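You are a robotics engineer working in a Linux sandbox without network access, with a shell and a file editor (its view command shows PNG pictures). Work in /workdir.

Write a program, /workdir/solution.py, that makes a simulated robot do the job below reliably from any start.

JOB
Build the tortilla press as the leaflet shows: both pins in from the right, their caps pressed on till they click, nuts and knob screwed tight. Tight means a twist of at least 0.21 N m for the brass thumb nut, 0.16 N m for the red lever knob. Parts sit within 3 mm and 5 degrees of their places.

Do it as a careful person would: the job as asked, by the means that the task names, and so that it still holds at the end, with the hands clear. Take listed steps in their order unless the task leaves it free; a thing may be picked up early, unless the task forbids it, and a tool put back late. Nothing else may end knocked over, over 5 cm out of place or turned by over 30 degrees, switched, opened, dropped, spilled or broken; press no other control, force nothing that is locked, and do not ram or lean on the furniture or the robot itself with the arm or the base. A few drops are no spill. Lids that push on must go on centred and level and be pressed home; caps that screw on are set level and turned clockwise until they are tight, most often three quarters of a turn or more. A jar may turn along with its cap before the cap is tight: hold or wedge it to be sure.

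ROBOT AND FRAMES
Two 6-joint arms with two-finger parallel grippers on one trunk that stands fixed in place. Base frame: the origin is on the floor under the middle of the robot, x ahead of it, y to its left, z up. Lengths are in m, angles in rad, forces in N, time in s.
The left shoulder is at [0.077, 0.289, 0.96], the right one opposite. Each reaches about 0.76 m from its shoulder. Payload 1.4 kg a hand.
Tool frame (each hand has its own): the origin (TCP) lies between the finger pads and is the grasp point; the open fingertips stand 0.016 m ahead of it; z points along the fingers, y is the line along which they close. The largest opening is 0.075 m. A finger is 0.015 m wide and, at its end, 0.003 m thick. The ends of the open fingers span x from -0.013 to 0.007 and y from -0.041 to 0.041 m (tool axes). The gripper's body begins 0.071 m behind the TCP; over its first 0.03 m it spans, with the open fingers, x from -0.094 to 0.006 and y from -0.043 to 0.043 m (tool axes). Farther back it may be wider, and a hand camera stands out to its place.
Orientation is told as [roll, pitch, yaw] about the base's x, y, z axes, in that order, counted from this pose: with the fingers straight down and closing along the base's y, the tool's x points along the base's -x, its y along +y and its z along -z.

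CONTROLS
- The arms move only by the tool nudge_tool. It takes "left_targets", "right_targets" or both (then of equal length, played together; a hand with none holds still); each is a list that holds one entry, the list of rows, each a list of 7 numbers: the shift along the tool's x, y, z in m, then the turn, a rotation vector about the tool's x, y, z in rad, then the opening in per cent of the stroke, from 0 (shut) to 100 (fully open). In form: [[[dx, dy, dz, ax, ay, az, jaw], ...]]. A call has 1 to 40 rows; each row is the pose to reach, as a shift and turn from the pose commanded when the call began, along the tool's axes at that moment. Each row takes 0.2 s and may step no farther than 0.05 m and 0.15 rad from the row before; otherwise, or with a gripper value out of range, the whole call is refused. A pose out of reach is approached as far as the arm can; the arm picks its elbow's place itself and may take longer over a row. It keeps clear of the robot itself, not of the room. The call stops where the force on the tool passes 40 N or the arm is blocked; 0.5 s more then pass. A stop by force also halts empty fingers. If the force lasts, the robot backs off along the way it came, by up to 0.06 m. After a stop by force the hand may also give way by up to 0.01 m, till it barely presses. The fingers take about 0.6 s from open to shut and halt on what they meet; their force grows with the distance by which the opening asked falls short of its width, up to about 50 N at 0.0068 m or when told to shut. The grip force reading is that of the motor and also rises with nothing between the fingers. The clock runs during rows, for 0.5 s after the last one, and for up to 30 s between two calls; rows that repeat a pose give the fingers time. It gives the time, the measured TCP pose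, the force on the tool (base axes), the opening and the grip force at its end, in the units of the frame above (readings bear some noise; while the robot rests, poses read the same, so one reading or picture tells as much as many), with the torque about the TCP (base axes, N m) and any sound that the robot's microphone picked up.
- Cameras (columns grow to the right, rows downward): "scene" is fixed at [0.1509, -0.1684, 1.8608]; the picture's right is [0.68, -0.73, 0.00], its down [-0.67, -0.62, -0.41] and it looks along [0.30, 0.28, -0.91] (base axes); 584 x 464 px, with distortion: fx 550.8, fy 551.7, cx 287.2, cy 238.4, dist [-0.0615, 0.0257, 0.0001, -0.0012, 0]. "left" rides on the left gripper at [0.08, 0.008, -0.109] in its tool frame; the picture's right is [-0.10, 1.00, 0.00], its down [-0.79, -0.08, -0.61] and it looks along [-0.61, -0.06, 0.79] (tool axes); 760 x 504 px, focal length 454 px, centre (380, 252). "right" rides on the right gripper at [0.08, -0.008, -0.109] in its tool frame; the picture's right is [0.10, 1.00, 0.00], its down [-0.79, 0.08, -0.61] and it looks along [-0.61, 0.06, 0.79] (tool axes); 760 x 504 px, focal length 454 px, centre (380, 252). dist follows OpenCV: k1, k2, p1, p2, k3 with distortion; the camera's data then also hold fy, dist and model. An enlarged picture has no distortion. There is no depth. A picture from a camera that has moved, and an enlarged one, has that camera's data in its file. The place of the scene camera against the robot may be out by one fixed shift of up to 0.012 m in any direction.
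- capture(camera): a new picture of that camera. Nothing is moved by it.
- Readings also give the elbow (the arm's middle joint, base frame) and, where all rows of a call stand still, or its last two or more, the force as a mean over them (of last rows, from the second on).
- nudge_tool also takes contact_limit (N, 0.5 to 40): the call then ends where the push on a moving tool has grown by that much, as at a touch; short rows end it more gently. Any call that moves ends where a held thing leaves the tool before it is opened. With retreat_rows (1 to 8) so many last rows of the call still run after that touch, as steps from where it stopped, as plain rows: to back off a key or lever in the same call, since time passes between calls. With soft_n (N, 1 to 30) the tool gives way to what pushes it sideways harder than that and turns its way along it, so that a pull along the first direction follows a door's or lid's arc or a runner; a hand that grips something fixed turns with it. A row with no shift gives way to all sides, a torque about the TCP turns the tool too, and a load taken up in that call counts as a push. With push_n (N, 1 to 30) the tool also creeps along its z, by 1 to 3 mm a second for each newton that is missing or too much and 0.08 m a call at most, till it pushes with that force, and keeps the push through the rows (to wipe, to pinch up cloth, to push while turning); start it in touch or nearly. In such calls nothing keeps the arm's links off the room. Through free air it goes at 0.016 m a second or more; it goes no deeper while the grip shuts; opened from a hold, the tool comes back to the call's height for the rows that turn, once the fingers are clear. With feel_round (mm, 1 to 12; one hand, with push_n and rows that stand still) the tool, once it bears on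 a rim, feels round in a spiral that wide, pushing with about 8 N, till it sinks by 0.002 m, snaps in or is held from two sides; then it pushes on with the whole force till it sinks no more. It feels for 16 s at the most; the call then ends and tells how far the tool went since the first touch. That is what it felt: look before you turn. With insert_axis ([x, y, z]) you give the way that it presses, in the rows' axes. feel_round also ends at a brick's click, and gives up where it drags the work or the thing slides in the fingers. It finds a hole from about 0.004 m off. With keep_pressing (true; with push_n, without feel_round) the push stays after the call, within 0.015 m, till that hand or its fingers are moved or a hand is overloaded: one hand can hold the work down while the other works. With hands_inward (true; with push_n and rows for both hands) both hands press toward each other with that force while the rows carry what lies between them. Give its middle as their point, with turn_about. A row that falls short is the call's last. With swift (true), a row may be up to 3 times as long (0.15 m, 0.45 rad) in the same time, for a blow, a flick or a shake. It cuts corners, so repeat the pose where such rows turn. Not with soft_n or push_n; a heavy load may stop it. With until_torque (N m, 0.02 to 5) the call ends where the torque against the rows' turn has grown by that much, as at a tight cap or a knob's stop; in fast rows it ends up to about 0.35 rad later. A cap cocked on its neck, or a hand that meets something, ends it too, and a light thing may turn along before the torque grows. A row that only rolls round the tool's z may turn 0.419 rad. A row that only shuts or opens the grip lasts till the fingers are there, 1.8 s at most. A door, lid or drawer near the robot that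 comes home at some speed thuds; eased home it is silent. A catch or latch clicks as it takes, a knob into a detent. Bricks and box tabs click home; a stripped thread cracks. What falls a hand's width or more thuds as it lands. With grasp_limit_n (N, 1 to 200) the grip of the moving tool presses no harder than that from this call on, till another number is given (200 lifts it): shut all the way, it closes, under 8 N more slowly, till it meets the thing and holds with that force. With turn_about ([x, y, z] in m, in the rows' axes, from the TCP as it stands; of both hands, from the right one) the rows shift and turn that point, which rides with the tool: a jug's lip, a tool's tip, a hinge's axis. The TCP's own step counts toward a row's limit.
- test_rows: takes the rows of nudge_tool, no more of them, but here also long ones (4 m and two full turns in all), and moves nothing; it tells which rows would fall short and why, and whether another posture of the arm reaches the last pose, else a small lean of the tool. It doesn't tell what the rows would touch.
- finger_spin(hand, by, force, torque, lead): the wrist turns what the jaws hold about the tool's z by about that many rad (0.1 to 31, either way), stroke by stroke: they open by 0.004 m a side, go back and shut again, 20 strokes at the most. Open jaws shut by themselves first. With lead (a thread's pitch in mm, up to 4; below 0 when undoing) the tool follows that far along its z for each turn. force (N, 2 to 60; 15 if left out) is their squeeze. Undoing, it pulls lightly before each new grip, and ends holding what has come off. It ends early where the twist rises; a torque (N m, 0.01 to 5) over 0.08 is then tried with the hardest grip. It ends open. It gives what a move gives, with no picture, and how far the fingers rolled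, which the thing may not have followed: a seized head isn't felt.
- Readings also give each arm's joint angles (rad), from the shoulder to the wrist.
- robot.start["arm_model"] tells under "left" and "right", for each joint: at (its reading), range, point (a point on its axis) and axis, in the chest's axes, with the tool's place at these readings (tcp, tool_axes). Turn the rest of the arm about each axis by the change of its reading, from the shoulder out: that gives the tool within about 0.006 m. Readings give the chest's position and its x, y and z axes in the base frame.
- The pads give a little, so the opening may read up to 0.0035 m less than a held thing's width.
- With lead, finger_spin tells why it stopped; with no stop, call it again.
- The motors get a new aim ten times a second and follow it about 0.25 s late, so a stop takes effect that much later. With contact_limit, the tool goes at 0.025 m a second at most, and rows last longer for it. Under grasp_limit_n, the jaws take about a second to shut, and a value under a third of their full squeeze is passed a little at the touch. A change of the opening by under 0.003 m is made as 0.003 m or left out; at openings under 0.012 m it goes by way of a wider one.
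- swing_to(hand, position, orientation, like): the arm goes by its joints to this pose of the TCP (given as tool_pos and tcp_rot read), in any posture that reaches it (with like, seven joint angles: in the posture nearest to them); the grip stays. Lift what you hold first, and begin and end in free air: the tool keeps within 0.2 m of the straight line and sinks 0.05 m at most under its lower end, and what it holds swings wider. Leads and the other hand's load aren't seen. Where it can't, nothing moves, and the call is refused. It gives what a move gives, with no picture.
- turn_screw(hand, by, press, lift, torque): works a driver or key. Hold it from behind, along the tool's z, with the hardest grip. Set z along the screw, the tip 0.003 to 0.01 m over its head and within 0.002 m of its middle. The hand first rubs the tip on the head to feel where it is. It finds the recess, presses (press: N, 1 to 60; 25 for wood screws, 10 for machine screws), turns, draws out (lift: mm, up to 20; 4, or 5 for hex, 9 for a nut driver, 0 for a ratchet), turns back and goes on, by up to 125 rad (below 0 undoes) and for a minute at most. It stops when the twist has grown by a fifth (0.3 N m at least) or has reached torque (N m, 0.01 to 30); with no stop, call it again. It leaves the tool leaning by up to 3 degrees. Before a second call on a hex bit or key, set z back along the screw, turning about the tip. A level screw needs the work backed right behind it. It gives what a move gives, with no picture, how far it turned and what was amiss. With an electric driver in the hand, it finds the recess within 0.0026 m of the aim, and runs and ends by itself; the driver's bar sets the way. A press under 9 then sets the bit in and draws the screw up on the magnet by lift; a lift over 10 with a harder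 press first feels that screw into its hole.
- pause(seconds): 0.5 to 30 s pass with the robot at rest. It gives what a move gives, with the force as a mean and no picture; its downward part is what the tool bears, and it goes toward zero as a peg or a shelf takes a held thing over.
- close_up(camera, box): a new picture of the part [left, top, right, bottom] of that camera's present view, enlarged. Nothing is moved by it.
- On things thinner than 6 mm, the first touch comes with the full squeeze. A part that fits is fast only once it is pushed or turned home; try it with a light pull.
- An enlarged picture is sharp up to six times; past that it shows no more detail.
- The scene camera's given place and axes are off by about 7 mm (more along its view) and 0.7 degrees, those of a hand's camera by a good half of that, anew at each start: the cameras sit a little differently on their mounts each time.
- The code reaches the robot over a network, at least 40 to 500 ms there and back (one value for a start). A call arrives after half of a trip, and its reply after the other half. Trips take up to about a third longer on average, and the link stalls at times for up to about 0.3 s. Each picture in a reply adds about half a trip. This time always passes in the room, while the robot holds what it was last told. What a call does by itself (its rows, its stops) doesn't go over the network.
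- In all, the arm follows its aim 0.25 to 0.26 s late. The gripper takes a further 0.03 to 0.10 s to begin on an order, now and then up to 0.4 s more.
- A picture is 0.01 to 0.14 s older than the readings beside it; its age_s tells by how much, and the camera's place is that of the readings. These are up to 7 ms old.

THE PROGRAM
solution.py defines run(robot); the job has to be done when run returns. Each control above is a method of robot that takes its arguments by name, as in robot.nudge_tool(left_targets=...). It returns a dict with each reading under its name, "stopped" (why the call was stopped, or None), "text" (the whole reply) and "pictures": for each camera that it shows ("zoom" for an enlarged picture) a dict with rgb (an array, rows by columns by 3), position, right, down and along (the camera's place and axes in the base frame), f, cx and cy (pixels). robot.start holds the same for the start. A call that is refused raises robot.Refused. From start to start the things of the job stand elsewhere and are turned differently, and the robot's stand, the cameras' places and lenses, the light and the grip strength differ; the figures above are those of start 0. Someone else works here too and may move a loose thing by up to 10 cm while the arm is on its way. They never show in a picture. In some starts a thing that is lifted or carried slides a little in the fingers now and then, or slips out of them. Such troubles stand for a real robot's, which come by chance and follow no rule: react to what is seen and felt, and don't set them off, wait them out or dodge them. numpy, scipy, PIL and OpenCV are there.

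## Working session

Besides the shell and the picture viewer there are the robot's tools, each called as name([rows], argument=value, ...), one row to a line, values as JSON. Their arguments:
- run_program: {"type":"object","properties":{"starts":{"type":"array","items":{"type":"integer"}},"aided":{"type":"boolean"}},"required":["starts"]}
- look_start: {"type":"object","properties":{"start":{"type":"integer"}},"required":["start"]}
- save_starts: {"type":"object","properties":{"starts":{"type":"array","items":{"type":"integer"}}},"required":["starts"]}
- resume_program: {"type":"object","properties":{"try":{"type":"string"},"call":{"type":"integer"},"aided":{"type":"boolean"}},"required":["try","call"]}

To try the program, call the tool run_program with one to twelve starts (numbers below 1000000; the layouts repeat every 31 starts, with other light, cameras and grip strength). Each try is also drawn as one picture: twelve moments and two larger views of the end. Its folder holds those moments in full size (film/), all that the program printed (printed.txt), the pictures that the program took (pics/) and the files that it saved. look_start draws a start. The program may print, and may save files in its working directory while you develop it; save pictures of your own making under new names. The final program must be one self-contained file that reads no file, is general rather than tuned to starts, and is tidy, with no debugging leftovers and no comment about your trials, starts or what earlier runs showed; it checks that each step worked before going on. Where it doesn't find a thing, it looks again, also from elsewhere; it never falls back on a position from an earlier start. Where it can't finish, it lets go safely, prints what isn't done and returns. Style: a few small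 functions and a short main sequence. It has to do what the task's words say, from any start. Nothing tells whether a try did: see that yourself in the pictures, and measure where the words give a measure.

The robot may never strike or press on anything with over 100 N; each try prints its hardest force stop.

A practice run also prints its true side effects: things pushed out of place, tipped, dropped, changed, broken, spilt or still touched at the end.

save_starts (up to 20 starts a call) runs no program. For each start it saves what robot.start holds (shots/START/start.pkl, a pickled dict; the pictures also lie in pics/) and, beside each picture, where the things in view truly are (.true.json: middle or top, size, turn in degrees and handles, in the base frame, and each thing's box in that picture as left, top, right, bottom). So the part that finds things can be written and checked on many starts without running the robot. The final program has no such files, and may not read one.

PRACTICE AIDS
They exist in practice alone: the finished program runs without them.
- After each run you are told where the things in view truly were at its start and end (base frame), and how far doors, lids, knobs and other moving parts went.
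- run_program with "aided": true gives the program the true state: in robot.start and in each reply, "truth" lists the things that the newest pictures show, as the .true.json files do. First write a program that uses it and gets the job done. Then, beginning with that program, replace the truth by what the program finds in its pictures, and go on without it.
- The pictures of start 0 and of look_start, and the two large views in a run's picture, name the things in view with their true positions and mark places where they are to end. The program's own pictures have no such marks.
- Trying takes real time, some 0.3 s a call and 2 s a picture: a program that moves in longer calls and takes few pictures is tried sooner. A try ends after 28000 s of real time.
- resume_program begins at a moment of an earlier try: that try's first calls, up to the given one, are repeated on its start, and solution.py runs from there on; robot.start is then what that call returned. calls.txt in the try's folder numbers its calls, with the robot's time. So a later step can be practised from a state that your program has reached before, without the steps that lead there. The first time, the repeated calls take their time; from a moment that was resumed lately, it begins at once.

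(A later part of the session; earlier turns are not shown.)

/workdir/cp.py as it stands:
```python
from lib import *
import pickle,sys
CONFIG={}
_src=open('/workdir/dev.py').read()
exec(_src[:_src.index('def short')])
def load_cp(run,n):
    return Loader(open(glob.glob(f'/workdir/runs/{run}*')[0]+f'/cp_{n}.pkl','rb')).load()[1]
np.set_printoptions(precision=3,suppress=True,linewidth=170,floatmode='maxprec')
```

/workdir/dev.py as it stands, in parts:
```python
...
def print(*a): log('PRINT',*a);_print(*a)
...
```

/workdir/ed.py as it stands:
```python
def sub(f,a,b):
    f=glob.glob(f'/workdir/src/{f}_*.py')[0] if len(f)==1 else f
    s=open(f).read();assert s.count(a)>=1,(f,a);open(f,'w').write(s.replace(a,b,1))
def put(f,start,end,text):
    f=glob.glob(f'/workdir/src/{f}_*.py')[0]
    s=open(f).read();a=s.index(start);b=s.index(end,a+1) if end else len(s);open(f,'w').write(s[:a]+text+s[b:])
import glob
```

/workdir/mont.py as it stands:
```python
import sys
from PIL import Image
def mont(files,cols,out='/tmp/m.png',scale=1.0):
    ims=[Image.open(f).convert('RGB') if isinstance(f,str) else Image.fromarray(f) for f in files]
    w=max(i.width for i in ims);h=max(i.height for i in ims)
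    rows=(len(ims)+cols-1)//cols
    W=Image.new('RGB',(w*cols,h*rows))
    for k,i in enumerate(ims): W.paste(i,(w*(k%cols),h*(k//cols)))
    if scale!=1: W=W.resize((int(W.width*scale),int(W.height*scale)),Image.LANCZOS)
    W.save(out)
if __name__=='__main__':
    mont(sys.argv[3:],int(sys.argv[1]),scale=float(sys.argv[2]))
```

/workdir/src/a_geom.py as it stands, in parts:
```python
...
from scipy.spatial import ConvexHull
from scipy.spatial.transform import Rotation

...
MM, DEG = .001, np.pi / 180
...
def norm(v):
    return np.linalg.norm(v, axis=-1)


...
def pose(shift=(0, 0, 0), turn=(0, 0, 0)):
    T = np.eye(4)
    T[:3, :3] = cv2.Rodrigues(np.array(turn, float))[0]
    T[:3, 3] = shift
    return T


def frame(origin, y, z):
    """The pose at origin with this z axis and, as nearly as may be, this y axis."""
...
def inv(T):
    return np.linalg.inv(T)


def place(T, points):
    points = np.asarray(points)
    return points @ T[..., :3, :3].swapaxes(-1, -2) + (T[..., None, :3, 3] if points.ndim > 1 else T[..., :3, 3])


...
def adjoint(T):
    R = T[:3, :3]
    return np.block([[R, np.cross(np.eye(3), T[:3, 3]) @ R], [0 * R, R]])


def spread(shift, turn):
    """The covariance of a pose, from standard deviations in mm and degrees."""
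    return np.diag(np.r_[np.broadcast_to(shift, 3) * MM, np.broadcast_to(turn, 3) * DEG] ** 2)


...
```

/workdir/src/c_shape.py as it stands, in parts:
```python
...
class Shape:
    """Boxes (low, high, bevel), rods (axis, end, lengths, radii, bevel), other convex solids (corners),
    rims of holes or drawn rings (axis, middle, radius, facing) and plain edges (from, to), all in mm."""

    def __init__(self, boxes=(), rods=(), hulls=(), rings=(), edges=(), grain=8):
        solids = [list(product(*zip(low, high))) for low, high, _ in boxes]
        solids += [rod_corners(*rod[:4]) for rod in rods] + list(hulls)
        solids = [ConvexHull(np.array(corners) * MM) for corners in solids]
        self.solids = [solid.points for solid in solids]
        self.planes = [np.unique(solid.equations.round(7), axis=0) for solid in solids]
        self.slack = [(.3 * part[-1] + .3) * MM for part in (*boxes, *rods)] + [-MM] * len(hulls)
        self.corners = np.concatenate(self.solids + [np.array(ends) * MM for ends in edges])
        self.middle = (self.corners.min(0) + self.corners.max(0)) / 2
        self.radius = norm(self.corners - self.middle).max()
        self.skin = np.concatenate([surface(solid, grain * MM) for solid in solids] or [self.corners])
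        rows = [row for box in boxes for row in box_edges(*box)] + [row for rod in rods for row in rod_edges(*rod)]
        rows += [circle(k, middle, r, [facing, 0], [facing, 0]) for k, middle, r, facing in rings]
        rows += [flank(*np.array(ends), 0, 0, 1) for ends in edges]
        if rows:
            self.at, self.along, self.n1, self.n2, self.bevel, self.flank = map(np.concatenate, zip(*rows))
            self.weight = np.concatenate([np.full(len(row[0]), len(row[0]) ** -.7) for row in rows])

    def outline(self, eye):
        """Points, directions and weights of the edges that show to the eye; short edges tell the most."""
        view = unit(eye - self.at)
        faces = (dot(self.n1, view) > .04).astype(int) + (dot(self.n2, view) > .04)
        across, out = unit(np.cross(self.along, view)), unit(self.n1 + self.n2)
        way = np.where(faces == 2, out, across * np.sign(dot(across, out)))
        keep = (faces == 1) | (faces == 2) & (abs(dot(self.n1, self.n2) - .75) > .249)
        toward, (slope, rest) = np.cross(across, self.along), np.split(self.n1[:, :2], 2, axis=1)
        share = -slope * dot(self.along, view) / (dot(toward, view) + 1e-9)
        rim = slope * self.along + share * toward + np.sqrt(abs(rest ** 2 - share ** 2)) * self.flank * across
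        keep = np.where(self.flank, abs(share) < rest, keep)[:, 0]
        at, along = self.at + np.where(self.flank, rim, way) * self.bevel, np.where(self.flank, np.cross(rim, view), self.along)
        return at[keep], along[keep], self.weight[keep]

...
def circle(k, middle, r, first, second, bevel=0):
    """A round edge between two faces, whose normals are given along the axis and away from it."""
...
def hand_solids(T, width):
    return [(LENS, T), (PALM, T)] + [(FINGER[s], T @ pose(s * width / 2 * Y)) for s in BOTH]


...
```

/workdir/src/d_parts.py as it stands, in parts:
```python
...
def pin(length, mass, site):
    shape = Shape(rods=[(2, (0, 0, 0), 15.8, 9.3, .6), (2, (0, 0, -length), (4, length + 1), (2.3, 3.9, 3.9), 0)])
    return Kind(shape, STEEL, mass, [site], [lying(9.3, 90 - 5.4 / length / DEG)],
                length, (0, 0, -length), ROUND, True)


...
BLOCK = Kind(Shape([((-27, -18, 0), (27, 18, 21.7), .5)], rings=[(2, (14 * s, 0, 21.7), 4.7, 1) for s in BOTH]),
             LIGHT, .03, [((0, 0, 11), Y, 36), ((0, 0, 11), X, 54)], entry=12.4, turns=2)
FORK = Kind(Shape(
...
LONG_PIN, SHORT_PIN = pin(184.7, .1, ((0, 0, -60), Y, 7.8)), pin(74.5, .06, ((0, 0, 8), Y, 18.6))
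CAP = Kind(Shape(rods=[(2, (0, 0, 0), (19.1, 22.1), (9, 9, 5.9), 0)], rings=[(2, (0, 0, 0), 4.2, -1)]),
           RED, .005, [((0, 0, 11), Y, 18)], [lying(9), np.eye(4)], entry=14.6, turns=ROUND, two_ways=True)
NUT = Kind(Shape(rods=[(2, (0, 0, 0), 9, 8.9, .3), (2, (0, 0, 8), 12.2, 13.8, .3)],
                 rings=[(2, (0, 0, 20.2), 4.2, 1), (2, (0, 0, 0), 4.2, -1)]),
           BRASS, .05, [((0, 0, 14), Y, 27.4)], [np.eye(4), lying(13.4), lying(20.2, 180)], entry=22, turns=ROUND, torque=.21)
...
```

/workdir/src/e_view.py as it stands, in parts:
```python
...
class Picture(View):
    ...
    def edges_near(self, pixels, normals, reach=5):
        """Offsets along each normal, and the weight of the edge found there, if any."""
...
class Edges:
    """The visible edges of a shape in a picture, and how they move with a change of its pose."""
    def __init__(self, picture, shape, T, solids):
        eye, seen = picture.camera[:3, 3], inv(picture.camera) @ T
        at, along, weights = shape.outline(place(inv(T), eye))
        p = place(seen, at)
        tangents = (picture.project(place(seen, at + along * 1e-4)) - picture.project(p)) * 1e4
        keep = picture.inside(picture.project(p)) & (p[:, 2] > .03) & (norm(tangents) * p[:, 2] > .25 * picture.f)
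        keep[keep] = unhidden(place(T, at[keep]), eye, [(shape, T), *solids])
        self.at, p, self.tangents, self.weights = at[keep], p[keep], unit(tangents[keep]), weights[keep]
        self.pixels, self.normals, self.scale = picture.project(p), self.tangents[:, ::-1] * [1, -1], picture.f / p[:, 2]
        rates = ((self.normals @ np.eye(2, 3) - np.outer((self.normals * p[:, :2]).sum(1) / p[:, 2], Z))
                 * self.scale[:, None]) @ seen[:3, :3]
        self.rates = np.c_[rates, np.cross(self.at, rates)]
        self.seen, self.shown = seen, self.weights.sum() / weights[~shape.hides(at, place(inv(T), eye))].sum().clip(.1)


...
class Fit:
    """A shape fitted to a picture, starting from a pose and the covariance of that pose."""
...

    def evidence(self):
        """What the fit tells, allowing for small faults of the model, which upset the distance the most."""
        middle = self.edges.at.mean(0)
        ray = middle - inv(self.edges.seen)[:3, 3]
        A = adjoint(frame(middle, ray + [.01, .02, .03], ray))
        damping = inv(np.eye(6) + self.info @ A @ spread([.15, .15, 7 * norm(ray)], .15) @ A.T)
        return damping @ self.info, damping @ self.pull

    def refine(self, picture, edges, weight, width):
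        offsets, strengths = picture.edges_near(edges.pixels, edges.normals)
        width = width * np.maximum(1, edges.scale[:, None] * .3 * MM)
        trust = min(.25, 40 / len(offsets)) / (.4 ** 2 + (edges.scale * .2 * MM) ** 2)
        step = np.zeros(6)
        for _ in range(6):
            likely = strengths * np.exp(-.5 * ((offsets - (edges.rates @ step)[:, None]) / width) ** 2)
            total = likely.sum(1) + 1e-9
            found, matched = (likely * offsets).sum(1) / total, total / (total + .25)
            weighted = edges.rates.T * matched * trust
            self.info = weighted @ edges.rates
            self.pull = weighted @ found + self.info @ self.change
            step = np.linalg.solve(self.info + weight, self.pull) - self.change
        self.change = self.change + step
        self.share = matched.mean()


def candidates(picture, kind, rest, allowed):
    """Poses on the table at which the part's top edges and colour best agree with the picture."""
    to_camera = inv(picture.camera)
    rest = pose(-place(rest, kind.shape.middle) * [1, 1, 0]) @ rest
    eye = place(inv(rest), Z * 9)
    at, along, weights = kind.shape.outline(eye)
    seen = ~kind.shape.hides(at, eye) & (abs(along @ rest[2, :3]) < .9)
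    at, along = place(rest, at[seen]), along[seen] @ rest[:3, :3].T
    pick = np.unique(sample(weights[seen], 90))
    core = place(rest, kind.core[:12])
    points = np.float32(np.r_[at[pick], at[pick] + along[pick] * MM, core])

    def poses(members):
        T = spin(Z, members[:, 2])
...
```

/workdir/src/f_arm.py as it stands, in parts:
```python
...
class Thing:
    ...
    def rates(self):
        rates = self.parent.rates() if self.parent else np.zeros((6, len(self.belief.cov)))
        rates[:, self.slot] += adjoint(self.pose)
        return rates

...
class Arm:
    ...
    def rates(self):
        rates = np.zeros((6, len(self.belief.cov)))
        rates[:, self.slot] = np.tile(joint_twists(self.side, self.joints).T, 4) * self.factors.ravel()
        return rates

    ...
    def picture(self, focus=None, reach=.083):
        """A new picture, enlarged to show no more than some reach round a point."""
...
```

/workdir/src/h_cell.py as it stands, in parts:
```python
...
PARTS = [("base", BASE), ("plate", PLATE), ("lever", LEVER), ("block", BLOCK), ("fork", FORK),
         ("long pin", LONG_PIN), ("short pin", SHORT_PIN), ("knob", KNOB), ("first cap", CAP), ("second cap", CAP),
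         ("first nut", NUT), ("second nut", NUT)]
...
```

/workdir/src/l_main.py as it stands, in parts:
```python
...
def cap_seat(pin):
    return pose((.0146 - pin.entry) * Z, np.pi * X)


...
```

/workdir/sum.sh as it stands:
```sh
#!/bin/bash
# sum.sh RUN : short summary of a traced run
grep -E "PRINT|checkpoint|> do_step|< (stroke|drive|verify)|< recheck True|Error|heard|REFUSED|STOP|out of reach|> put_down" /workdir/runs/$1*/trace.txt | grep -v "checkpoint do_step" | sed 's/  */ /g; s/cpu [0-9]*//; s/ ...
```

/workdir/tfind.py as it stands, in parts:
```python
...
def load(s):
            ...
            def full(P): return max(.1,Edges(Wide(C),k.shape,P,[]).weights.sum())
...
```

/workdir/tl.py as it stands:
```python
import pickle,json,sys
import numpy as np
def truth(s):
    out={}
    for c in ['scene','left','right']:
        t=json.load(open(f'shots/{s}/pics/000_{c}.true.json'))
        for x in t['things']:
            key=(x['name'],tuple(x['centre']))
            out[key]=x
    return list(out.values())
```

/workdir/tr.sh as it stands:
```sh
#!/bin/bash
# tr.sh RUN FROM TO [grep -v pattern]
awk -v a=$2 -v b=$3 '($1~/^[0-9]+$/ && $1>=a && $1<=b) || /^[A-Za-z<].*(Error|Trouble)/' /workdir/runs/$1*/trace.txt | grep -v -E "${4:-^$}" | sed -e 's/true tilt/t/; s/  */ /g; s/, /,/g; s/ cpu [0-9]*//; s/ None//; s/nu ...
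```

```bash
cd /workdir; ./sum.sh 028_start10 | head -40; ./sum.sh 028_start3 | cut -c1-420
```

```text
 21 61.0 > do_step plate
 57 145.3 < drive True [0.2 -0.0 0.7] turn [-0.2 -0.1 0.1] 
 67 173.5 < verify [0.3 -0.4 -1.3] turn [-0.2 0.2 0.1] 
 67 173.5 > do_step long pin
 82 222.5 > put_down station(left)
 129 303.8 < drive False [2.3 -0.4 97.4] turn [0.0 -1.0 0.0] 
 157 331.0 < drive True [0.5 0.3 -0.9] turn [-0.1 -0.2 -0.2] 
 191 375.5 < drive True [1.8 -0.2 0.7] turn [-0.2 -0.4 0.0] 
 198 394.6 < verify [0.7 -0.6 1.6] turn [-0.1 -0.0 -0.0] 
 198 394.6 > do_step first cap
 260 507.7 < drive True [-0.6 0.5 -0.3] turn [-0.0 -0.1 0.4] 
 277 527.7 . nudge l 3 w16.6 g60.4 F[-2.3, 20.6, -0.4] T[0.33, 0.0, 0.08] heard: snap
 300 573.6 < verify TROUBLE the first cap is not home
 300 573.6 PRINT first cap: the first cap is not home
 321 633.5 > put_down station(left)
 323 638.0 . nudge l 40 w0.0 g46.1 F[1.6, -0.5, 0.5] T[-0.04, -0.02, 0.04] STOP stopped in row 17 (left hand): the held thing left the tool;
 323 638.0 PRINT first cap: the left arm was stopped
 323 638.0 > put_down station(left)
 324 638.0 PRINT first cap: the first cap slipped out of the fingers
 359 748.3 > put_down station(left)
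 361 751.9 . nudge l 40 w0.0 g45.9 F[0.2, 0.2, -0.7] T[-0.01, -0.03, 0.0] STOP stopped in row 12 (left hand): the held thing left the tool; 
 361 751.9 PRINT first cap: the left arm was stopped
 361 751.9 > put_down station(left)
 362 751.9 PRINT first cap: the first cap slipped out of the fingers
 389 824.5 > put_down station(left)
 400 837.1 PRINT first cap: the left hand is held up by something
 400 837.1 > put_down station(left)
 404 843.8 . nudge l 25 w0.0 g46.0 F[-1.0, -0.4, 0.0] T[-0.01, -0.01, -0.01] STOP stopped in row 19 (left hand): the held thing left the too
 404 843.8 PRINT Stopped: the first cap could not be fitted. Not done: first cap, block, fork, first nut, second nut, lever, short pin, seco
 404 843.8 == checkpoint end
 404 843.8 PRINT calls 404 time 843.8 
 21 69.8 > do_step plate
 65 166.1 < drive True [0.3 -1.0 0.8] turn [-0.1 0.1 -0.3] 
 67 167.8 < drive True [0.3 -0.6 0.6] turn [-0.1 -0.2 -0.3] 
 75 192.0 < verify [-1.0 -0.1 -0.4] turn [-0.1 0.1 -0.3] 
 75 192.0 > do_step long pin
 88 226.3 > put_down station(right)
 152 335.8 < drive True [1.4 -0.7 0.6] turn [-0.2 -0.3 -0.1] 
 187 385.8 < drive True [0.1 -0.5 -0.1] turn [0.0 -0.1 0.1] 
 196 411.6 < verify [0.3 -0.7 -0.5] turn [-0.2 0.1 0.0] 
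 196 411.6 > do_step first cap
 220 469.9 > put_down station(right)
 248 539.4 > put_down station(right)
 309 648.8 < drive True [-0.1 0.1 0.7] turn [0.0 -0.0 0.4] 
 312 651.8 < drive True [0.1 -0.1 0.0] turn [-0.1 -0.1 0.5] 
 326 670.8 . nudge l 3 w16.6 g54.4 F[0.5, 19.6, -0.9] T[0.22, -0.02, -0.02] heard: snap
 349 717.7 < verify [-0.6 0.4 1.1] turn [-0.2 0.1 0.0] 
 349 717.7 > do_step block
 390 798.7 < drive True [0.2 -0.3 0.8] turn [-0.1 -0.3 0.1] 
 399 822.5 < verify [0.5 0.7 0.8] turn [0.3 0.1 0.0] 
 399 822.5 > do_step fork
 446 907.3 < drive True [0.1 0.9 0.3] turn [-0.2 -0.1 -0.1] 
 456 935.8 < verify [-0.2 1.0 0.3] turn [-0.1 -0.1 -0.2] 
 456 935.8 > do_step first nut
 475 993.3 . nudge l 26 w0.0 g39.5 F[0.5, 1.1, -0.4] T[-0.05, 0.0, -0.02] STOP stopped in row 5 (left hand): the held thing left the tool; t
 475 993.3 PRINT first nut: the left arm was stopped
 475 993.3 > put_down station(left)
 476 993.3 PRINT first nut: the first nut slipped out of the fingers
 527 1124.3 < drive False [-0.7 1.8 14.5] turn [0.7 -0.0 0.0] 
 541 1138.7 < drive True [-0.4 -0.6 0.4] turn [0.2 -0.1 -0.1] 
0.03 0.03 0.06 0.05 -0.01 0.06 0.04 0.04 -0.02 0.06 0.01 0.04 0.06 0.00 0.04 0.05 0.03 0.03 0.02 0.06 0.05 0.01 0.02 0.03 0.06 0.08 0.06 0.01 0.05 0.02 0.00 0.04 0.04 -0.04 0.03 0.07 0.03 -0.02 0.01 -0.02 0.01 0.06 0.03 0.07 0.02 -0.01 0.07 -0.00 0.06 0.02 0.00 -0.01 0.03 0.07 0.04 0.01 -0.02 0.08 0.07 -0.02 0.02 0.04 0.03 0.07 0.05 0.05 -0.02 0.05 -0.01 0.00 0.05 0.03 0.01 0.02 0.04 -0.04 -0.03 0.13 0.20 0.25 0.34 0
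 725 1564.4 < verify [-0.1 -0.2 -0.1] turn [0.1 -0.0 0.0] 
 725 1564.4 > do_step second nut
 753 1660.8 > put_down station(right)
 797 1745.4 < drive True [0.5 0.3 0.7] turn [0.4 0.2 0.1] 
0.04 0.03 0.03 0.03 0.04 0.06 0.06 0.04 0.05 0.01 0.02 0.07 0.05 0.04 0.04 -0.03 -0.01 0.06 0.03 -0.02 0.06 0.02 0.04 0.02 0.03 0.02 0.02 0.03 0.06 -0.00 0.03 0.05 -0.03 0.00 -0.04 -0.02 -0.01 0.03 0.03 0.03 0.01 0.03 0.04 0.01 0.05 0.06 0.04 -0.01 -0.01 0.01 -0.00 -0.03 0.01 0.04 0.01 -0.05 0.01 0.05 0.03 0.02 0.06 0.07 0.02 -0.02 0.24 0.29 0.27 0.44 0.54 0.30 0.36 0.31 0.31 0.28 0.13 0.07 0.06 -0.06 0.43 0.54 
 955 2137.8 < verify [-0.7 0.6 -0.2] turn [-0.1 -0.1 -0.0] 
 955 2137.8 > do_step lever
 972 2174.2 PRINT lever: the lever sits badly in the fingers
 972 2174.2 > put_down station(left)
1028 2293.4 < drive True [0.3 0.3 0.7] turn [-0.3 0.0 -0.2] 
1037 2319.0 < verify [0.3 0.7 1.4] turn [0.5 -0.0 -0.4] 
1037 2319.0 > do_step short pin
1088 2411.3 < drive True [1.2 -0.4 0.7] turn [-0.1 -0.2 -0.5] 
1097 2440.0 < verify [1.2 0.2 0.2] turn [-0.1 -0.3 -0.0] 
1097 2440.0 > do_step second cap
1118 2492.4 > put_down station(right)
1174 2610.9 < drive False [0.2 0.6 7.1] turn [-0.1 -0.5 -0.1] 
1179 2616.1 < drive True [-0.3 -0.2 -0.2] turn [-0.0 0.1 -0.5] 
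1193 2635.1 . nudge l 3 w16.7 g54.3 F[0.1, 15.8, -1.2] T[0.34, -0.06, 0.09] heard: snap
1216 2681.4 < verify [-0.3 -0.3 1.3] turn [-0.0 0.1 0.0] 
1216 2681.4 > do_step knob
1228 2717.3 > put_down station(right)
1274 2811.4 < drive True [1.6 0.6 0.8] turn [-0.1 -0.8 0.2] 
-0.02 0.02 0.07 0.02 0.06 0.02 0.03 0.04 0.04 0.03 0.08 0.07 0.04 0.03 0.07 0.03 0.01 0.02 0.05 0.04 0.06 0.07 0.05 0.02 0.01 0.04 0.05 0.04 0.04 0.01 0.04 0.03 0.01 0.03 0.05 0.06 0.04 0.06 0.05 0.08 0.03 0.01 0.03 0.04 0.05 0.01 0.03 0.06 0.02 0.01 0.03 0.11 0.29 0.79 0.49 0.50 
1407 3151.6 < verify [-0.0 -0.2 0.4] turn [-0.1 0.0 0.0] 
1408 3160.3 == checkpoint end
1408 3160.3 PRINT calls 1408 time 3160.3 
```

```bash
cd /workdir; W=170 ./tr.sh 028_start3 457 500 'settled|> park|see . (base|plate|block|fork|first cap|second|long)|recheck|way_round' | head -70
```

```text
 457 944.4 . l 35 w51.6 g0.0 F[0.16,-0.01,-0.44] T[0.0,0.02,-0.02] 
 458 951.3 . r 27 w34.8 g0.1 F[-1.11,-0.44,0.21] T[-0.01,0.0,0.02] 
 459 951.3 see r first nut n90 sh0.78 m0.72 [-2.1 7.1 0.2] [-0.5 -1.0 -0.0] err[-2.5 0.5 1.7] t 0 yaw 32.0
 460 961.1 . r 32 w34.8 g0.1 F[0.23,0.24,0.64] T[-0.03,0.0,-0.03] 
 461 961.1 see r first nut n108 sh0.77 m0.71 [ 0.5 0.8 -0.4] [ 0.2 0.3 -0.0] err[-2.3 0.7 1.5] t 0 yaw 32.0
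 461 961.1 < inspect True
 461 961.1 < locate
 461 961.1 > plan_fetch first nut [station(left),station(right)]
 461 961.1 < plan_fetch [station(left),station(left),]
 461 961.1 > pick_up first nut station(left)
 461 961.1 > take_hold left first nut
 462 970.9 . r 38 w34.8 g0.1 F[-0.31,0.58,-0.35] T[-0.02,-0.03,0.0] 
 463 979.3 . l 38 w43.6 g0.1 F[-0.66,0.64,0.54] T[0.02,-0.04,-0.03] 
 464 979.3 see l first nut n108 sh0.75 m0.68 [-0.2 0.6 -0.9] [0.3 0.2 0.0] err[-2.5 1.0 1.0] t 0 yaw 32.0
 465 981.2 . l 3 w43.6 g0.1 F[-1.1,0.8,0.0] T[0.0,0.0,-0.01] 
 466 982.4 . l 2 w43.6 g0.1 F[-0.4,0.3,0.4] T[0.0,0.0,-0.01] 
 467 982.4 see l first nut n108 sh0.76 m0.68 [-0.2 0.1 -0.1] [0.0 0.2 0.0] err[-2.6 1.1 0.9] t 0 yaw 32.0
 468 984.0 . l 2 w43.6 g0.0 F[-0.2,-0.8,1.1] T[0.05,-0.01,0.02] 
 469 985.1 . l 2 w43.6 g0.0 F[-0.3,-0.1,-0.3] T[0.01,-0.01,0.03] 
 470 986.3 . l 2 w43.6 g0.0 F[-0.1,-0.5,-0.5] T[-0.01,-0.01,0.0] 
 471 987.4 . l 2 w43.6 g0.0 F[-0.1,0.1,-0.3] T[-0.02,-0.03,0.0] 
 472 989.0 . l 4 w26.9 g54.5 F[0.75,-1.03,-0.22] T[-0.01,0.0,0.0] 
 473 990.7 . l 5 w26.9 g54.2 F[0.4,-0.6,-2.3] T[0.0,-0.01,0.01] 
 473 990.7 < fetch station(left)
 473 990.7 > carry station(left)
 474 990.7 see l first nut n82 sh0.76 m0.62 [ 0.1 -0.2 0.6] [-0.1 -0.2 0.0] err[-2.6 1.8 1.8] t 0 yaw 32.0
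 475 993.3 . l 26 w0.0 g39.5 F[0.5,1.1,-0.4] T[-0.05,0.0,-0.02] STOP stopped in row 5 (left hand): the held thing left the tool; the commanded pose is now the measured on
 475 993.3 < carry TROUBLE the left arm was stopped
 475 993.3 < place_part TROUBLE the left arm was stopped
 475 993.3 < screw_on TROUBLE the left arm was stopped
 475 993.3 PRINT first nut: the left arm was stopped
 475 993.3 > free_hands seat of first nut
 475 993.3 > set_aside left
 475 993.3 > put_down station(left)
 475 993.3 > carry station(left)
 476 993.3 NOT l first nut n67 sh0.20 m0.01 [-0.1 0.1 -0.0] [-0.0 -0.1 -0.0] err[10.4 -5.5 88.9] t 90 yaw 103.0
 476 993.3 < carry TROUBLE the first nut slipped out of the fingers
 476 993.3 < put_down TROUBLE the first nut slipped out of the fingers
 476 993.3 < set_aside TROUBLE the first nut slipped out of the fingers
 476 993.3 < free_hands TROUBLE the first nut slipped out of the fingers
 476 993.3 PRINT first nut: the first nut slipped out of the fingers
 476 993.3 > free_hands seat of first nut
 476 993.3 > locate base
 476 993.3 > inspect base
 477 996.1 . swing l w0.0 g39.4 F[-0.2,-0.1,0.7] T[0.02,-0.03,0.01] 
 478 1000.0 . l 15 w0.0 g39.7 F[0.59,-0.6,-0.16] T[0.0,0.0,0.02] 
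 480 1006.5 . l 24 w0.0 g39.5 F[-0.37,0.02,0.24] T[-0.02,0.03,0.01] 
 481 1006.5 < inspect True
 481 1006.5 > locate first nut
 481 1006.5 > hunt first nut
 482 1014.8 . l 35 w0.0 g39.5 F[0.72,0.36,1.15] T[-0.01,-0.02,-0.01] 
 483 1016.1 . swing r w34.8 g0.1 F[-0.1,0.3,0.9] T[0.0,0.02,-0.01] 
 484 1021.3 . r 22 w34.8 g0.0 F[-0.96,0.05,-0.14] T[-0.04,-0.02,0.0] 
 485 1021.3 > search [] [first nut]
 485 1021.3 < search True
 485 1021.3 > inspect first nut
 486 1029.6 . r 25 w34.8 g0.0 F[-0.38,-0.16,0.53] T[0.01,0.01,0.0] 
 487 1029.6 see r first nut n80 sh0.78 m0.72 [-2.2 0.8 2.0] [ 1.6 2.9 -0.0] err[-0.6 0.8 1.1] t 0 yaw -21.0
 488 1038.4 . r 29 w34.8 g0.1 F[-1.22,-0.29,0.15] T[0.0,0.0,0.01] 
 489 1038.4 see r first nut n52 sh0.79 m0.82 [ 0.9 -0.3 -0.2] [-0.3 0.1 0.0] err[-0.6 0.6 0.8] t 0 yaw -21.0
 489 1038.4 < inspect True
 489 1038.4 < locate
 489 1038.4 > screw_on seat of first nut
 489 1038.4 > place_part seat of first nut
 489 1038.4 > make_room first nut
 489 1038.4 > fetch first nut [station(left),station(right)]
 489 1038.4 > locate first nut
 489 1038.4 > inspect first nut
 490 1045.6 . r 22 w34.8 g0.0 F[-0.3,-0.36,0.51] T[0.04,0.0,-0.01] 
 491 1045.6 see r first nut n42 sh0.73 m0.66 [-0.3 -1.8 -0.7] [-0.3 0.4 0.0] err[-1.2 1.1 0.7] t 0 yaw -21.0
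```

```bash
cd /workdir; cat lib.py; sed -n 1,60p tpaint.py; python - <<'E'
import json,glob
t=json.load(open(sorted(glob.glob('/workdir/shots/2/pics/*scene*.true.json'))[0]))
def walk(t):
    if isinstance(t,dict):
        if 'name' in t: yield t
        else:
            for v in t.values(): yield from walk(v)
    elif isinstance(t,list):
        for v in t: yield from walk(v)
for x in walk(t): print({k:v for k,v in x.items() if k in('name','centre','size','yaw','tilt')})
E
```

```text
import glob
for _f in sorted(glob.glob('/workdir/src/*.py')):
    exec(compile(open(_f).read(),_f,'exec'))
np.set_printoptions(precision=4,suppress=True,linewidth=170)
from lib import *
import pickle
from tl import truth
KINDS={'press base':BASE,'pressing plate':PLATE,'pressure block':BLOCK,'lever fork':FORK,'press lever':LEVER,'long pin':LONG_PIN,'short pin':SHORT_PIN,'red pin cap':CAP,'brass thumb nut':NUT,'red lever knob':KNOB}
def from_truth(t):
    k=KINDS[t['name']];yaw=t['yaw']*DEG
    if not k.is_round: R=pose(turn=Z*(yaw+np.pi/2))
    elif k in(LONG_PIN,SHORT_PIN): R=pose(turn=Z*(yaw-np.pi/2))@pose(turn=Y*np.pi/2)
    elif k is CAP: R=pose(turn=Z*(yaw-np.pi/2))@pose(turn=Y*np.pi/2)
    elif k is NUT: R=pose(turn=Y*t['tilt']*DEG)
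    else: R=pose(turn=Z*yaw)@pose(turn=Y*95*DEG)
    return k,pose(t['centre'])@R@pose(-k.shape.middle)
if __name__=='__main__':
  out={}
  for s in range(16):
    d=pickle.load(open(f'shots/{s}/start.pkl','rb'))
    T=[(t['name'],*from_truth(t)) for t in truth(s) if t['name'] in KINDS]
    for side in('left','right'):
        p=d['pictures'][side];pic=Picture(p,frame(p['position'],p['down'],p['along']))
        L=-np.diff(np.log(np.maximum(pic.soft-22,1)),axis=2)
        for n,k,P in T:
            u=pic.project(place(inv(pic.camera)@P,k.core))
            if k in(BASE,PLATE,LEVER,FORK):
                ok=pic.inside(u)&(u[:,1]<200)
                if ok.sum()>10: out.setdefault(n,[]).append(np.r_[s,np.median(L[u[ok,1].astype(int),u[ok,0].astype(int)],0)])
  for n,v in out.items(): print(n,np.array(v).round(2).tolist())
{'name': 'press base', 'centre': [0.565, 0.032, 0.772], 'size': [0.17, 0.247, 0.064], 'yaw': -91.0, 'tilt': 0}
{'name': 'pressing plate', 'centre': [0.581, 0.252, 0.774], 'size': [0.16, 0.186, 0.052], 'yaw': -97.0, 'tilt': 0}
{'name': 'pressure block', 'centre': [0.435, 0.164, 0.757], 'size': [0.036, 0.054, 0.022], 'yaw': 173.0, 'tilt': 14}
{'name': 'lever fork', 'centre': [0.675, -0.202, 0.795], 'size': [0.17, 0.04, 0.093], 'yaw': -105.0, 'tilt': 0}
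{'name': 'press lever', 'centre': [0.554, 0.396, 0.768], 'size': [0.03, 0.263, 0.04], 'yaw': -97.0, 'tilt': 0}
{'name': 'long pin', 'centre': [0.57, -0.242, 0.764], 'size': [0.019, 0.019, 0.201], 'yaw': -1.0, 'tilt': 90}
{'name': 'short pin', 'centre': [0.511, -0.181, 0.764], 'size': [0.019, 0.019, 0.091], 'yaw': -1.0, 'tilt': 90}
{'name': 'red pin cap', 'centre': [0.509, -0.27, 0.757], 'size': [0.018, 0.018, 0.022], 'yaw': 179.0, 'tilt': 90}
{'name': 'red pin cap', 'centre': [0.508, -0.325, 0.757], 'size': [0.018, 0.018, 0.022], 'yaw': 179.0, 'tilt': 90}
{'name': 'brass thumb nut', 'centre': [0.453, -0.091, 0.75], 'size': [0.028, 0.028, 0.02], 'yaw': -56.0, 'tilt': 0}
{'name': 'brass thumb nut', 'centre': [0.448, -0.247, 0.758], 'size': [0.028, 0.028, 0.02], 'yaw': 135.0, 'tilt': 0}
{'name': 'red lever knob', 'centre': [0.461, -0.331, 0.765], 'size': [0.034, 0.034, 0.043], 'yaw': -85.0, 'tilt': 95}
{'name': 'blue prep board', 'centre': [0.543, 0.301, 0.744], 'size': [0.28, 0.31, 0.008], 'yaw': -97.0, 'tilt': 0}
```

```bash
cd /workdir; cat > /tmp/e.py <<'E'
import sys;sys.path.insert(0,'/workdir')
from ed import *
# noise model
sub('c','rings=(), edges=(), grain=8):','rings=(), edges=(), grain=8, fault=.15):')
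sub('c','''rims of holes or drawn rings (axis, middle, radius, facing) and plain edges (from, to), all in mm."""''','''rims of holes or drawn rings (axis, middle, radius, facing) and plain edges (from, to), all in mm.
    The fault is how far off an edge may seem to lie."""''')
sub('c','''        self.radius = norm(self.corners - self.middle).max()
''','''        self.radius, self.fault = norm(self.corners - self.middle).max(), fault * MM
''')
sub('c','''            self.weight = np.concatenate([np.full(len(row[0]), len(row[0]) ** -.7) for row in rows])
''','''            self.row = np.repeat(np.arange(len(rows)), [len(row[0]) for row in rows])
            self.weight = np.bincount(self.row)[self.row] ** -.7
''')
sub('c','"""Points, directions and weights of the edges that show to the eye; short edges tell the most."""','"""Points, directions, weights and numbers of the edges that show to the eye; short edges tell the most."""')
sub('c','return at[keep], along[keep], self.weight[keep]','return at[keep], along[keep], self.weight[keep], self.row[keep]')
sub('e','at, along, weights = shape.outline(place(inv(T), eye))','at, along, weights, rows = shape.outline(place(inv(T), eye))')
sub('e','at, along, weights = kind.shape.outline(eye)','at, along, weights, _ = kind.shape.outline(eye)')
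sub('e','''        self.rates = np.c_[rates, np.cross(self.at, rates)]
''','''        self.rates, self.rows = np.c_[rates, np.cross(self.at, rates)], rows[keep]
        self.faults = np.hypot(.3, self.scale * shape.fault)
''')
put('e','    def evidence(self):','def candidates','''    def evidence(self):
        """What the fit tells, allowing for a bias along each stretch of edge and for faults of the model as a whole."""
        edges = self.edges
        biases = (edges.rows[:, None] == edges.rows) * np.exp(-cdist(edges.at, edges.at) / .04) * np.outer(edges.faults, edges.faults)
        weighted = np.linalg.solve(np.eye(len(biases)) + self.trust[:, None] * biases, self.trust[:, None] * edges.rates).T
        info, middle = weighted @ edges.rates, edges.at.mean(0)
        ray = middle - inv(edges.seen)[:3, 3]
        A = adjoint(frame(middle, ray + [.01, .02, .03], ray))
        damping = inv(np.eye(6) + info @ A @ spread([.15, .15, 7 * norm(ray)], .15) @ A.T)
        return damping @ info, damping @ weighted @ self.found

    def refine(self, picture, edges, weight, width):
        offsets, strengths = picture.edges_near(edges.pixels, edges.normals)
        offsets = offsets + (edges.rates @ self.change)[:, None]
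        width = width * np.maximum(1, edges.scale[:, None] * .3 * MM)
        trust = min(.25, 40 / len(offsets)) / (.4 ** 2 + (edges.scale * .2 * MM) ** 2)
        for _ in range(6):
            likely = strengths * np.exp(-.5 * ((offsets - (edges.rates @ self.change)[:, None]) / width) ** 2)
            total = likely.sum(1) + 1e-9
            self.found, matched = (likely * offsets).sum(1) / total, total / (total + .25)
            self.trust, self.share = matched * trust, matched.mean()
            weighted = edges.rates.T * self.trust
            self.change = np.linalg.solve(weighted @ edges.rates + weight, weighted @ self.found)


''')
sub('a','from scipy.spatial.transform','from scipy.spatial.distance import cdist\nfrom scipy.spatial.transform')
sub('d','(2.3, 3.9, 3.9), 0)])','(2.3, 3.9, 3.9), 0)], fault=.5)')
sub('d','rings=[(2, (0, 0, 20.2), 4.2, 1), (2, (0, 0, 0), 4.2, -1)]),','rings=[(2, (0, 0, 20.2), 4.2, 1), (2, (0, 0, 0), 4.2, -1)], fault=.3),')
sub('d','entry=14.6','entry=12')
sub('l','pose((.0146 - pin.entry) * Z','pose((CAP.entry - pin.entry) * Z')
E
python /tmp/e.py; cat > /tmp/a.py <<'E'
import sys;sys.path.insert(0,'/workdir')
from cp import *
K=dict(PARTS)
run='/workdir/runs/028_start4'
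looks=pickle.load(open(run+'/looks.pkl','rb'))
import time
for n,name in((68,'long pin'),(91,'long pin'),(94,'long pin'),(95,'long pin'),(102,'long pin'),(95,'base'),(95,'plate'),(1150,'second cap'),(854,'lever'),(1194,'second cap')):
    l=[x for x in looks if x['n']==n and x['name']==name][-1];k=K[name]
    pic=Picture(dict(rgb=cv2.imread(f'{run}/p{n}.jpg')[...,::-1].copy(),f=l['f'],cx=l['c'][0],cy=l['c'][1]),l['camera'])
    solids=hand_solids(l['tool'],l['width'])[1:]+[(K[m].shape,T) for m,T in l['all'].items() if m!=name]
    P=spread(3,3)
    fit=Fit(pic,k.shape,l['pose'],spread(1,1),solids);t=time.time();info,pull=fit.evidence();t=time.time()-t
    old=(fit.edges.rates.T*fit.trust)@fit.edges.rates
    M=adjoint(inv(pose(fit.edges.at.mean(0))))
    sd=lambda I:(np.sqrt(np.diag(M@inv(I+inv(spread(30,30)))@M.T))*[1e3,1e3,1e3,57,57,57]).round(2)
    print(n,name,len(fit.found),f'{t:.3f}','raw',sd(old),'new',sd(info))
E
OMP_NUM_THREADS=1 python /tmp/a.py
```

```text
68 long pin 327 0.003 raw [ 0.72  0.32  0.89  0.49  1.77 27.81] new [ 2.41  0.74  1.35  0.75  2.69 29.08]
91 long pin 96 0.001 raw [ 2.25  0.42  1.06  0.63  4.77 15.4 ] new [ 4.17  0.75  2.37  0.99  7.42 24.07]
94 long pin 94 0.001 raw [ 2.    0.4   0.98  0.64  4.47 15.48] new [ 4.1   0.79  2.29  1.04  7.14 24.43]
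95 long pin 353 0.003 raw [ 1.64  0.45  5.09  0.08  0.25 29.77] new [ 3.99  1.06 12.42  0.22  0.56 29.82]
102 long pin 297 0.002 raw [ 2.77  1.03  4.46  0.71  1.96 29.67] new [ 6.09  2.23 11.65  1.21  3.31 29.8 ]
95 base 100 0.000 raw [0.43 2.33 1.26 0.66 0.6  0.27] new [0.68 3.49 1.95 0.89 0.71 0.39]
95 plate 355 0.002 raw [0.06 0.65 0.32 0.1  0.15 0.14] new [0.17 2.   1.1  0.19 0.23 0.22]
1150 second cap 80 0.000 raw [ 0.9   0.46  0.29  0.87  0.77 20.62] new [ 1.55  0.64  0.5   0.95  1.2  21.51]
854 lever 169 0.001 raw [3.21 0.11 0.31 0.73 0.21 0.07] new [4.72 0.22 0.58 0.9  0.33 0.18]
1194 second cap 80 0.000 raw [ 1.39  1.1   0.14  0.88  1.17 27.47] new [ 2.34  1.27  0.26  0.99  1.67 27.7 ]
```

```bash
cd /workdir; cat ov.py; cat > /tmp/a.py <<'E'
import sys;sys.path.insert(0,'/workdir')
from cp import *
from mont import mont
K=dict(PARTS);ims=[]
for run,n in(('028_start4',91),('028_start4',94),('028_start5',108),('028_start3',None),('028_start10',None)):
    run='/workdir/runs/'+run
    looks=pickle.load(open(run+'/looks.pkl','rb'))
    L=[x for x in looks if x['name']=='long pin' and x['width']<.01 and (n is None or x['n']==n)];l=L[0];n=l['n']
    rgb=cv2.imread(f'{run}/p{n}.jpg')[...,::-1].copy()
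    pic=Picture(dict(rgb=rgb,f=l['f'],cx=l['c'][0],cy=l['c'][1]),l['camera'])
    e=Edges(pic,LONG_PIN.shape,l['fit'],hand_solids(l['tool'],l['width'])[1:])
    im=cv2.resize(np.uint8(255*(rgb[0:240,350:490]/255)**.7),None,fx=2.2,fy=2.2,interpolation=cv2.INTER_CUBIC)
    for p in e.pixels[::2]: cv2.circle(im,tuple(np.int32((p-[350,0]+.5)*2.2)),1,(0,255,0),-1)
    ims.append(im)
mont(ims,5)
E
OMP_NUM_THREADS=1 python /tmp/a.py
```

```text
from lib import *
def overlay(pic,items,solids=(),scale=2,crop=None,at=None):
    im=cv2.resize(pic.rgb,None,fx=scale,fy=scale,interpolation=cv2.INTER_CUBIC);U=[]
    for S,T in items:
        e=Edges(pic,S,T,[s for s in list(solids)+list(items) if s[1] is not T]);U.append(e.pixels)
        for u,v in zip((e.pixels+.5)*scale-.5,pic.edge_score(e.pixels,e.tangents,2)): cv2.circle(im,(int(u[0]*16),int(u[1]*16)),14,(0,255,0) if v>.35 else (255,0,255),-1,cv2.LINE_AA,4)
    if crop:
        c=U[0].mean(0) if at is None and len(U[0]) else pic.project(place(inv(pic.camera),at if at is not None else items[0][1][:3,3]))
        c=np.clip((c*scale).astype(int),crop,np.array(im.shape[1::-1])-crop);im=im[c[1]-crop:c[1]+crop,c[0]-crop:c[0]+crop]
    return im
```

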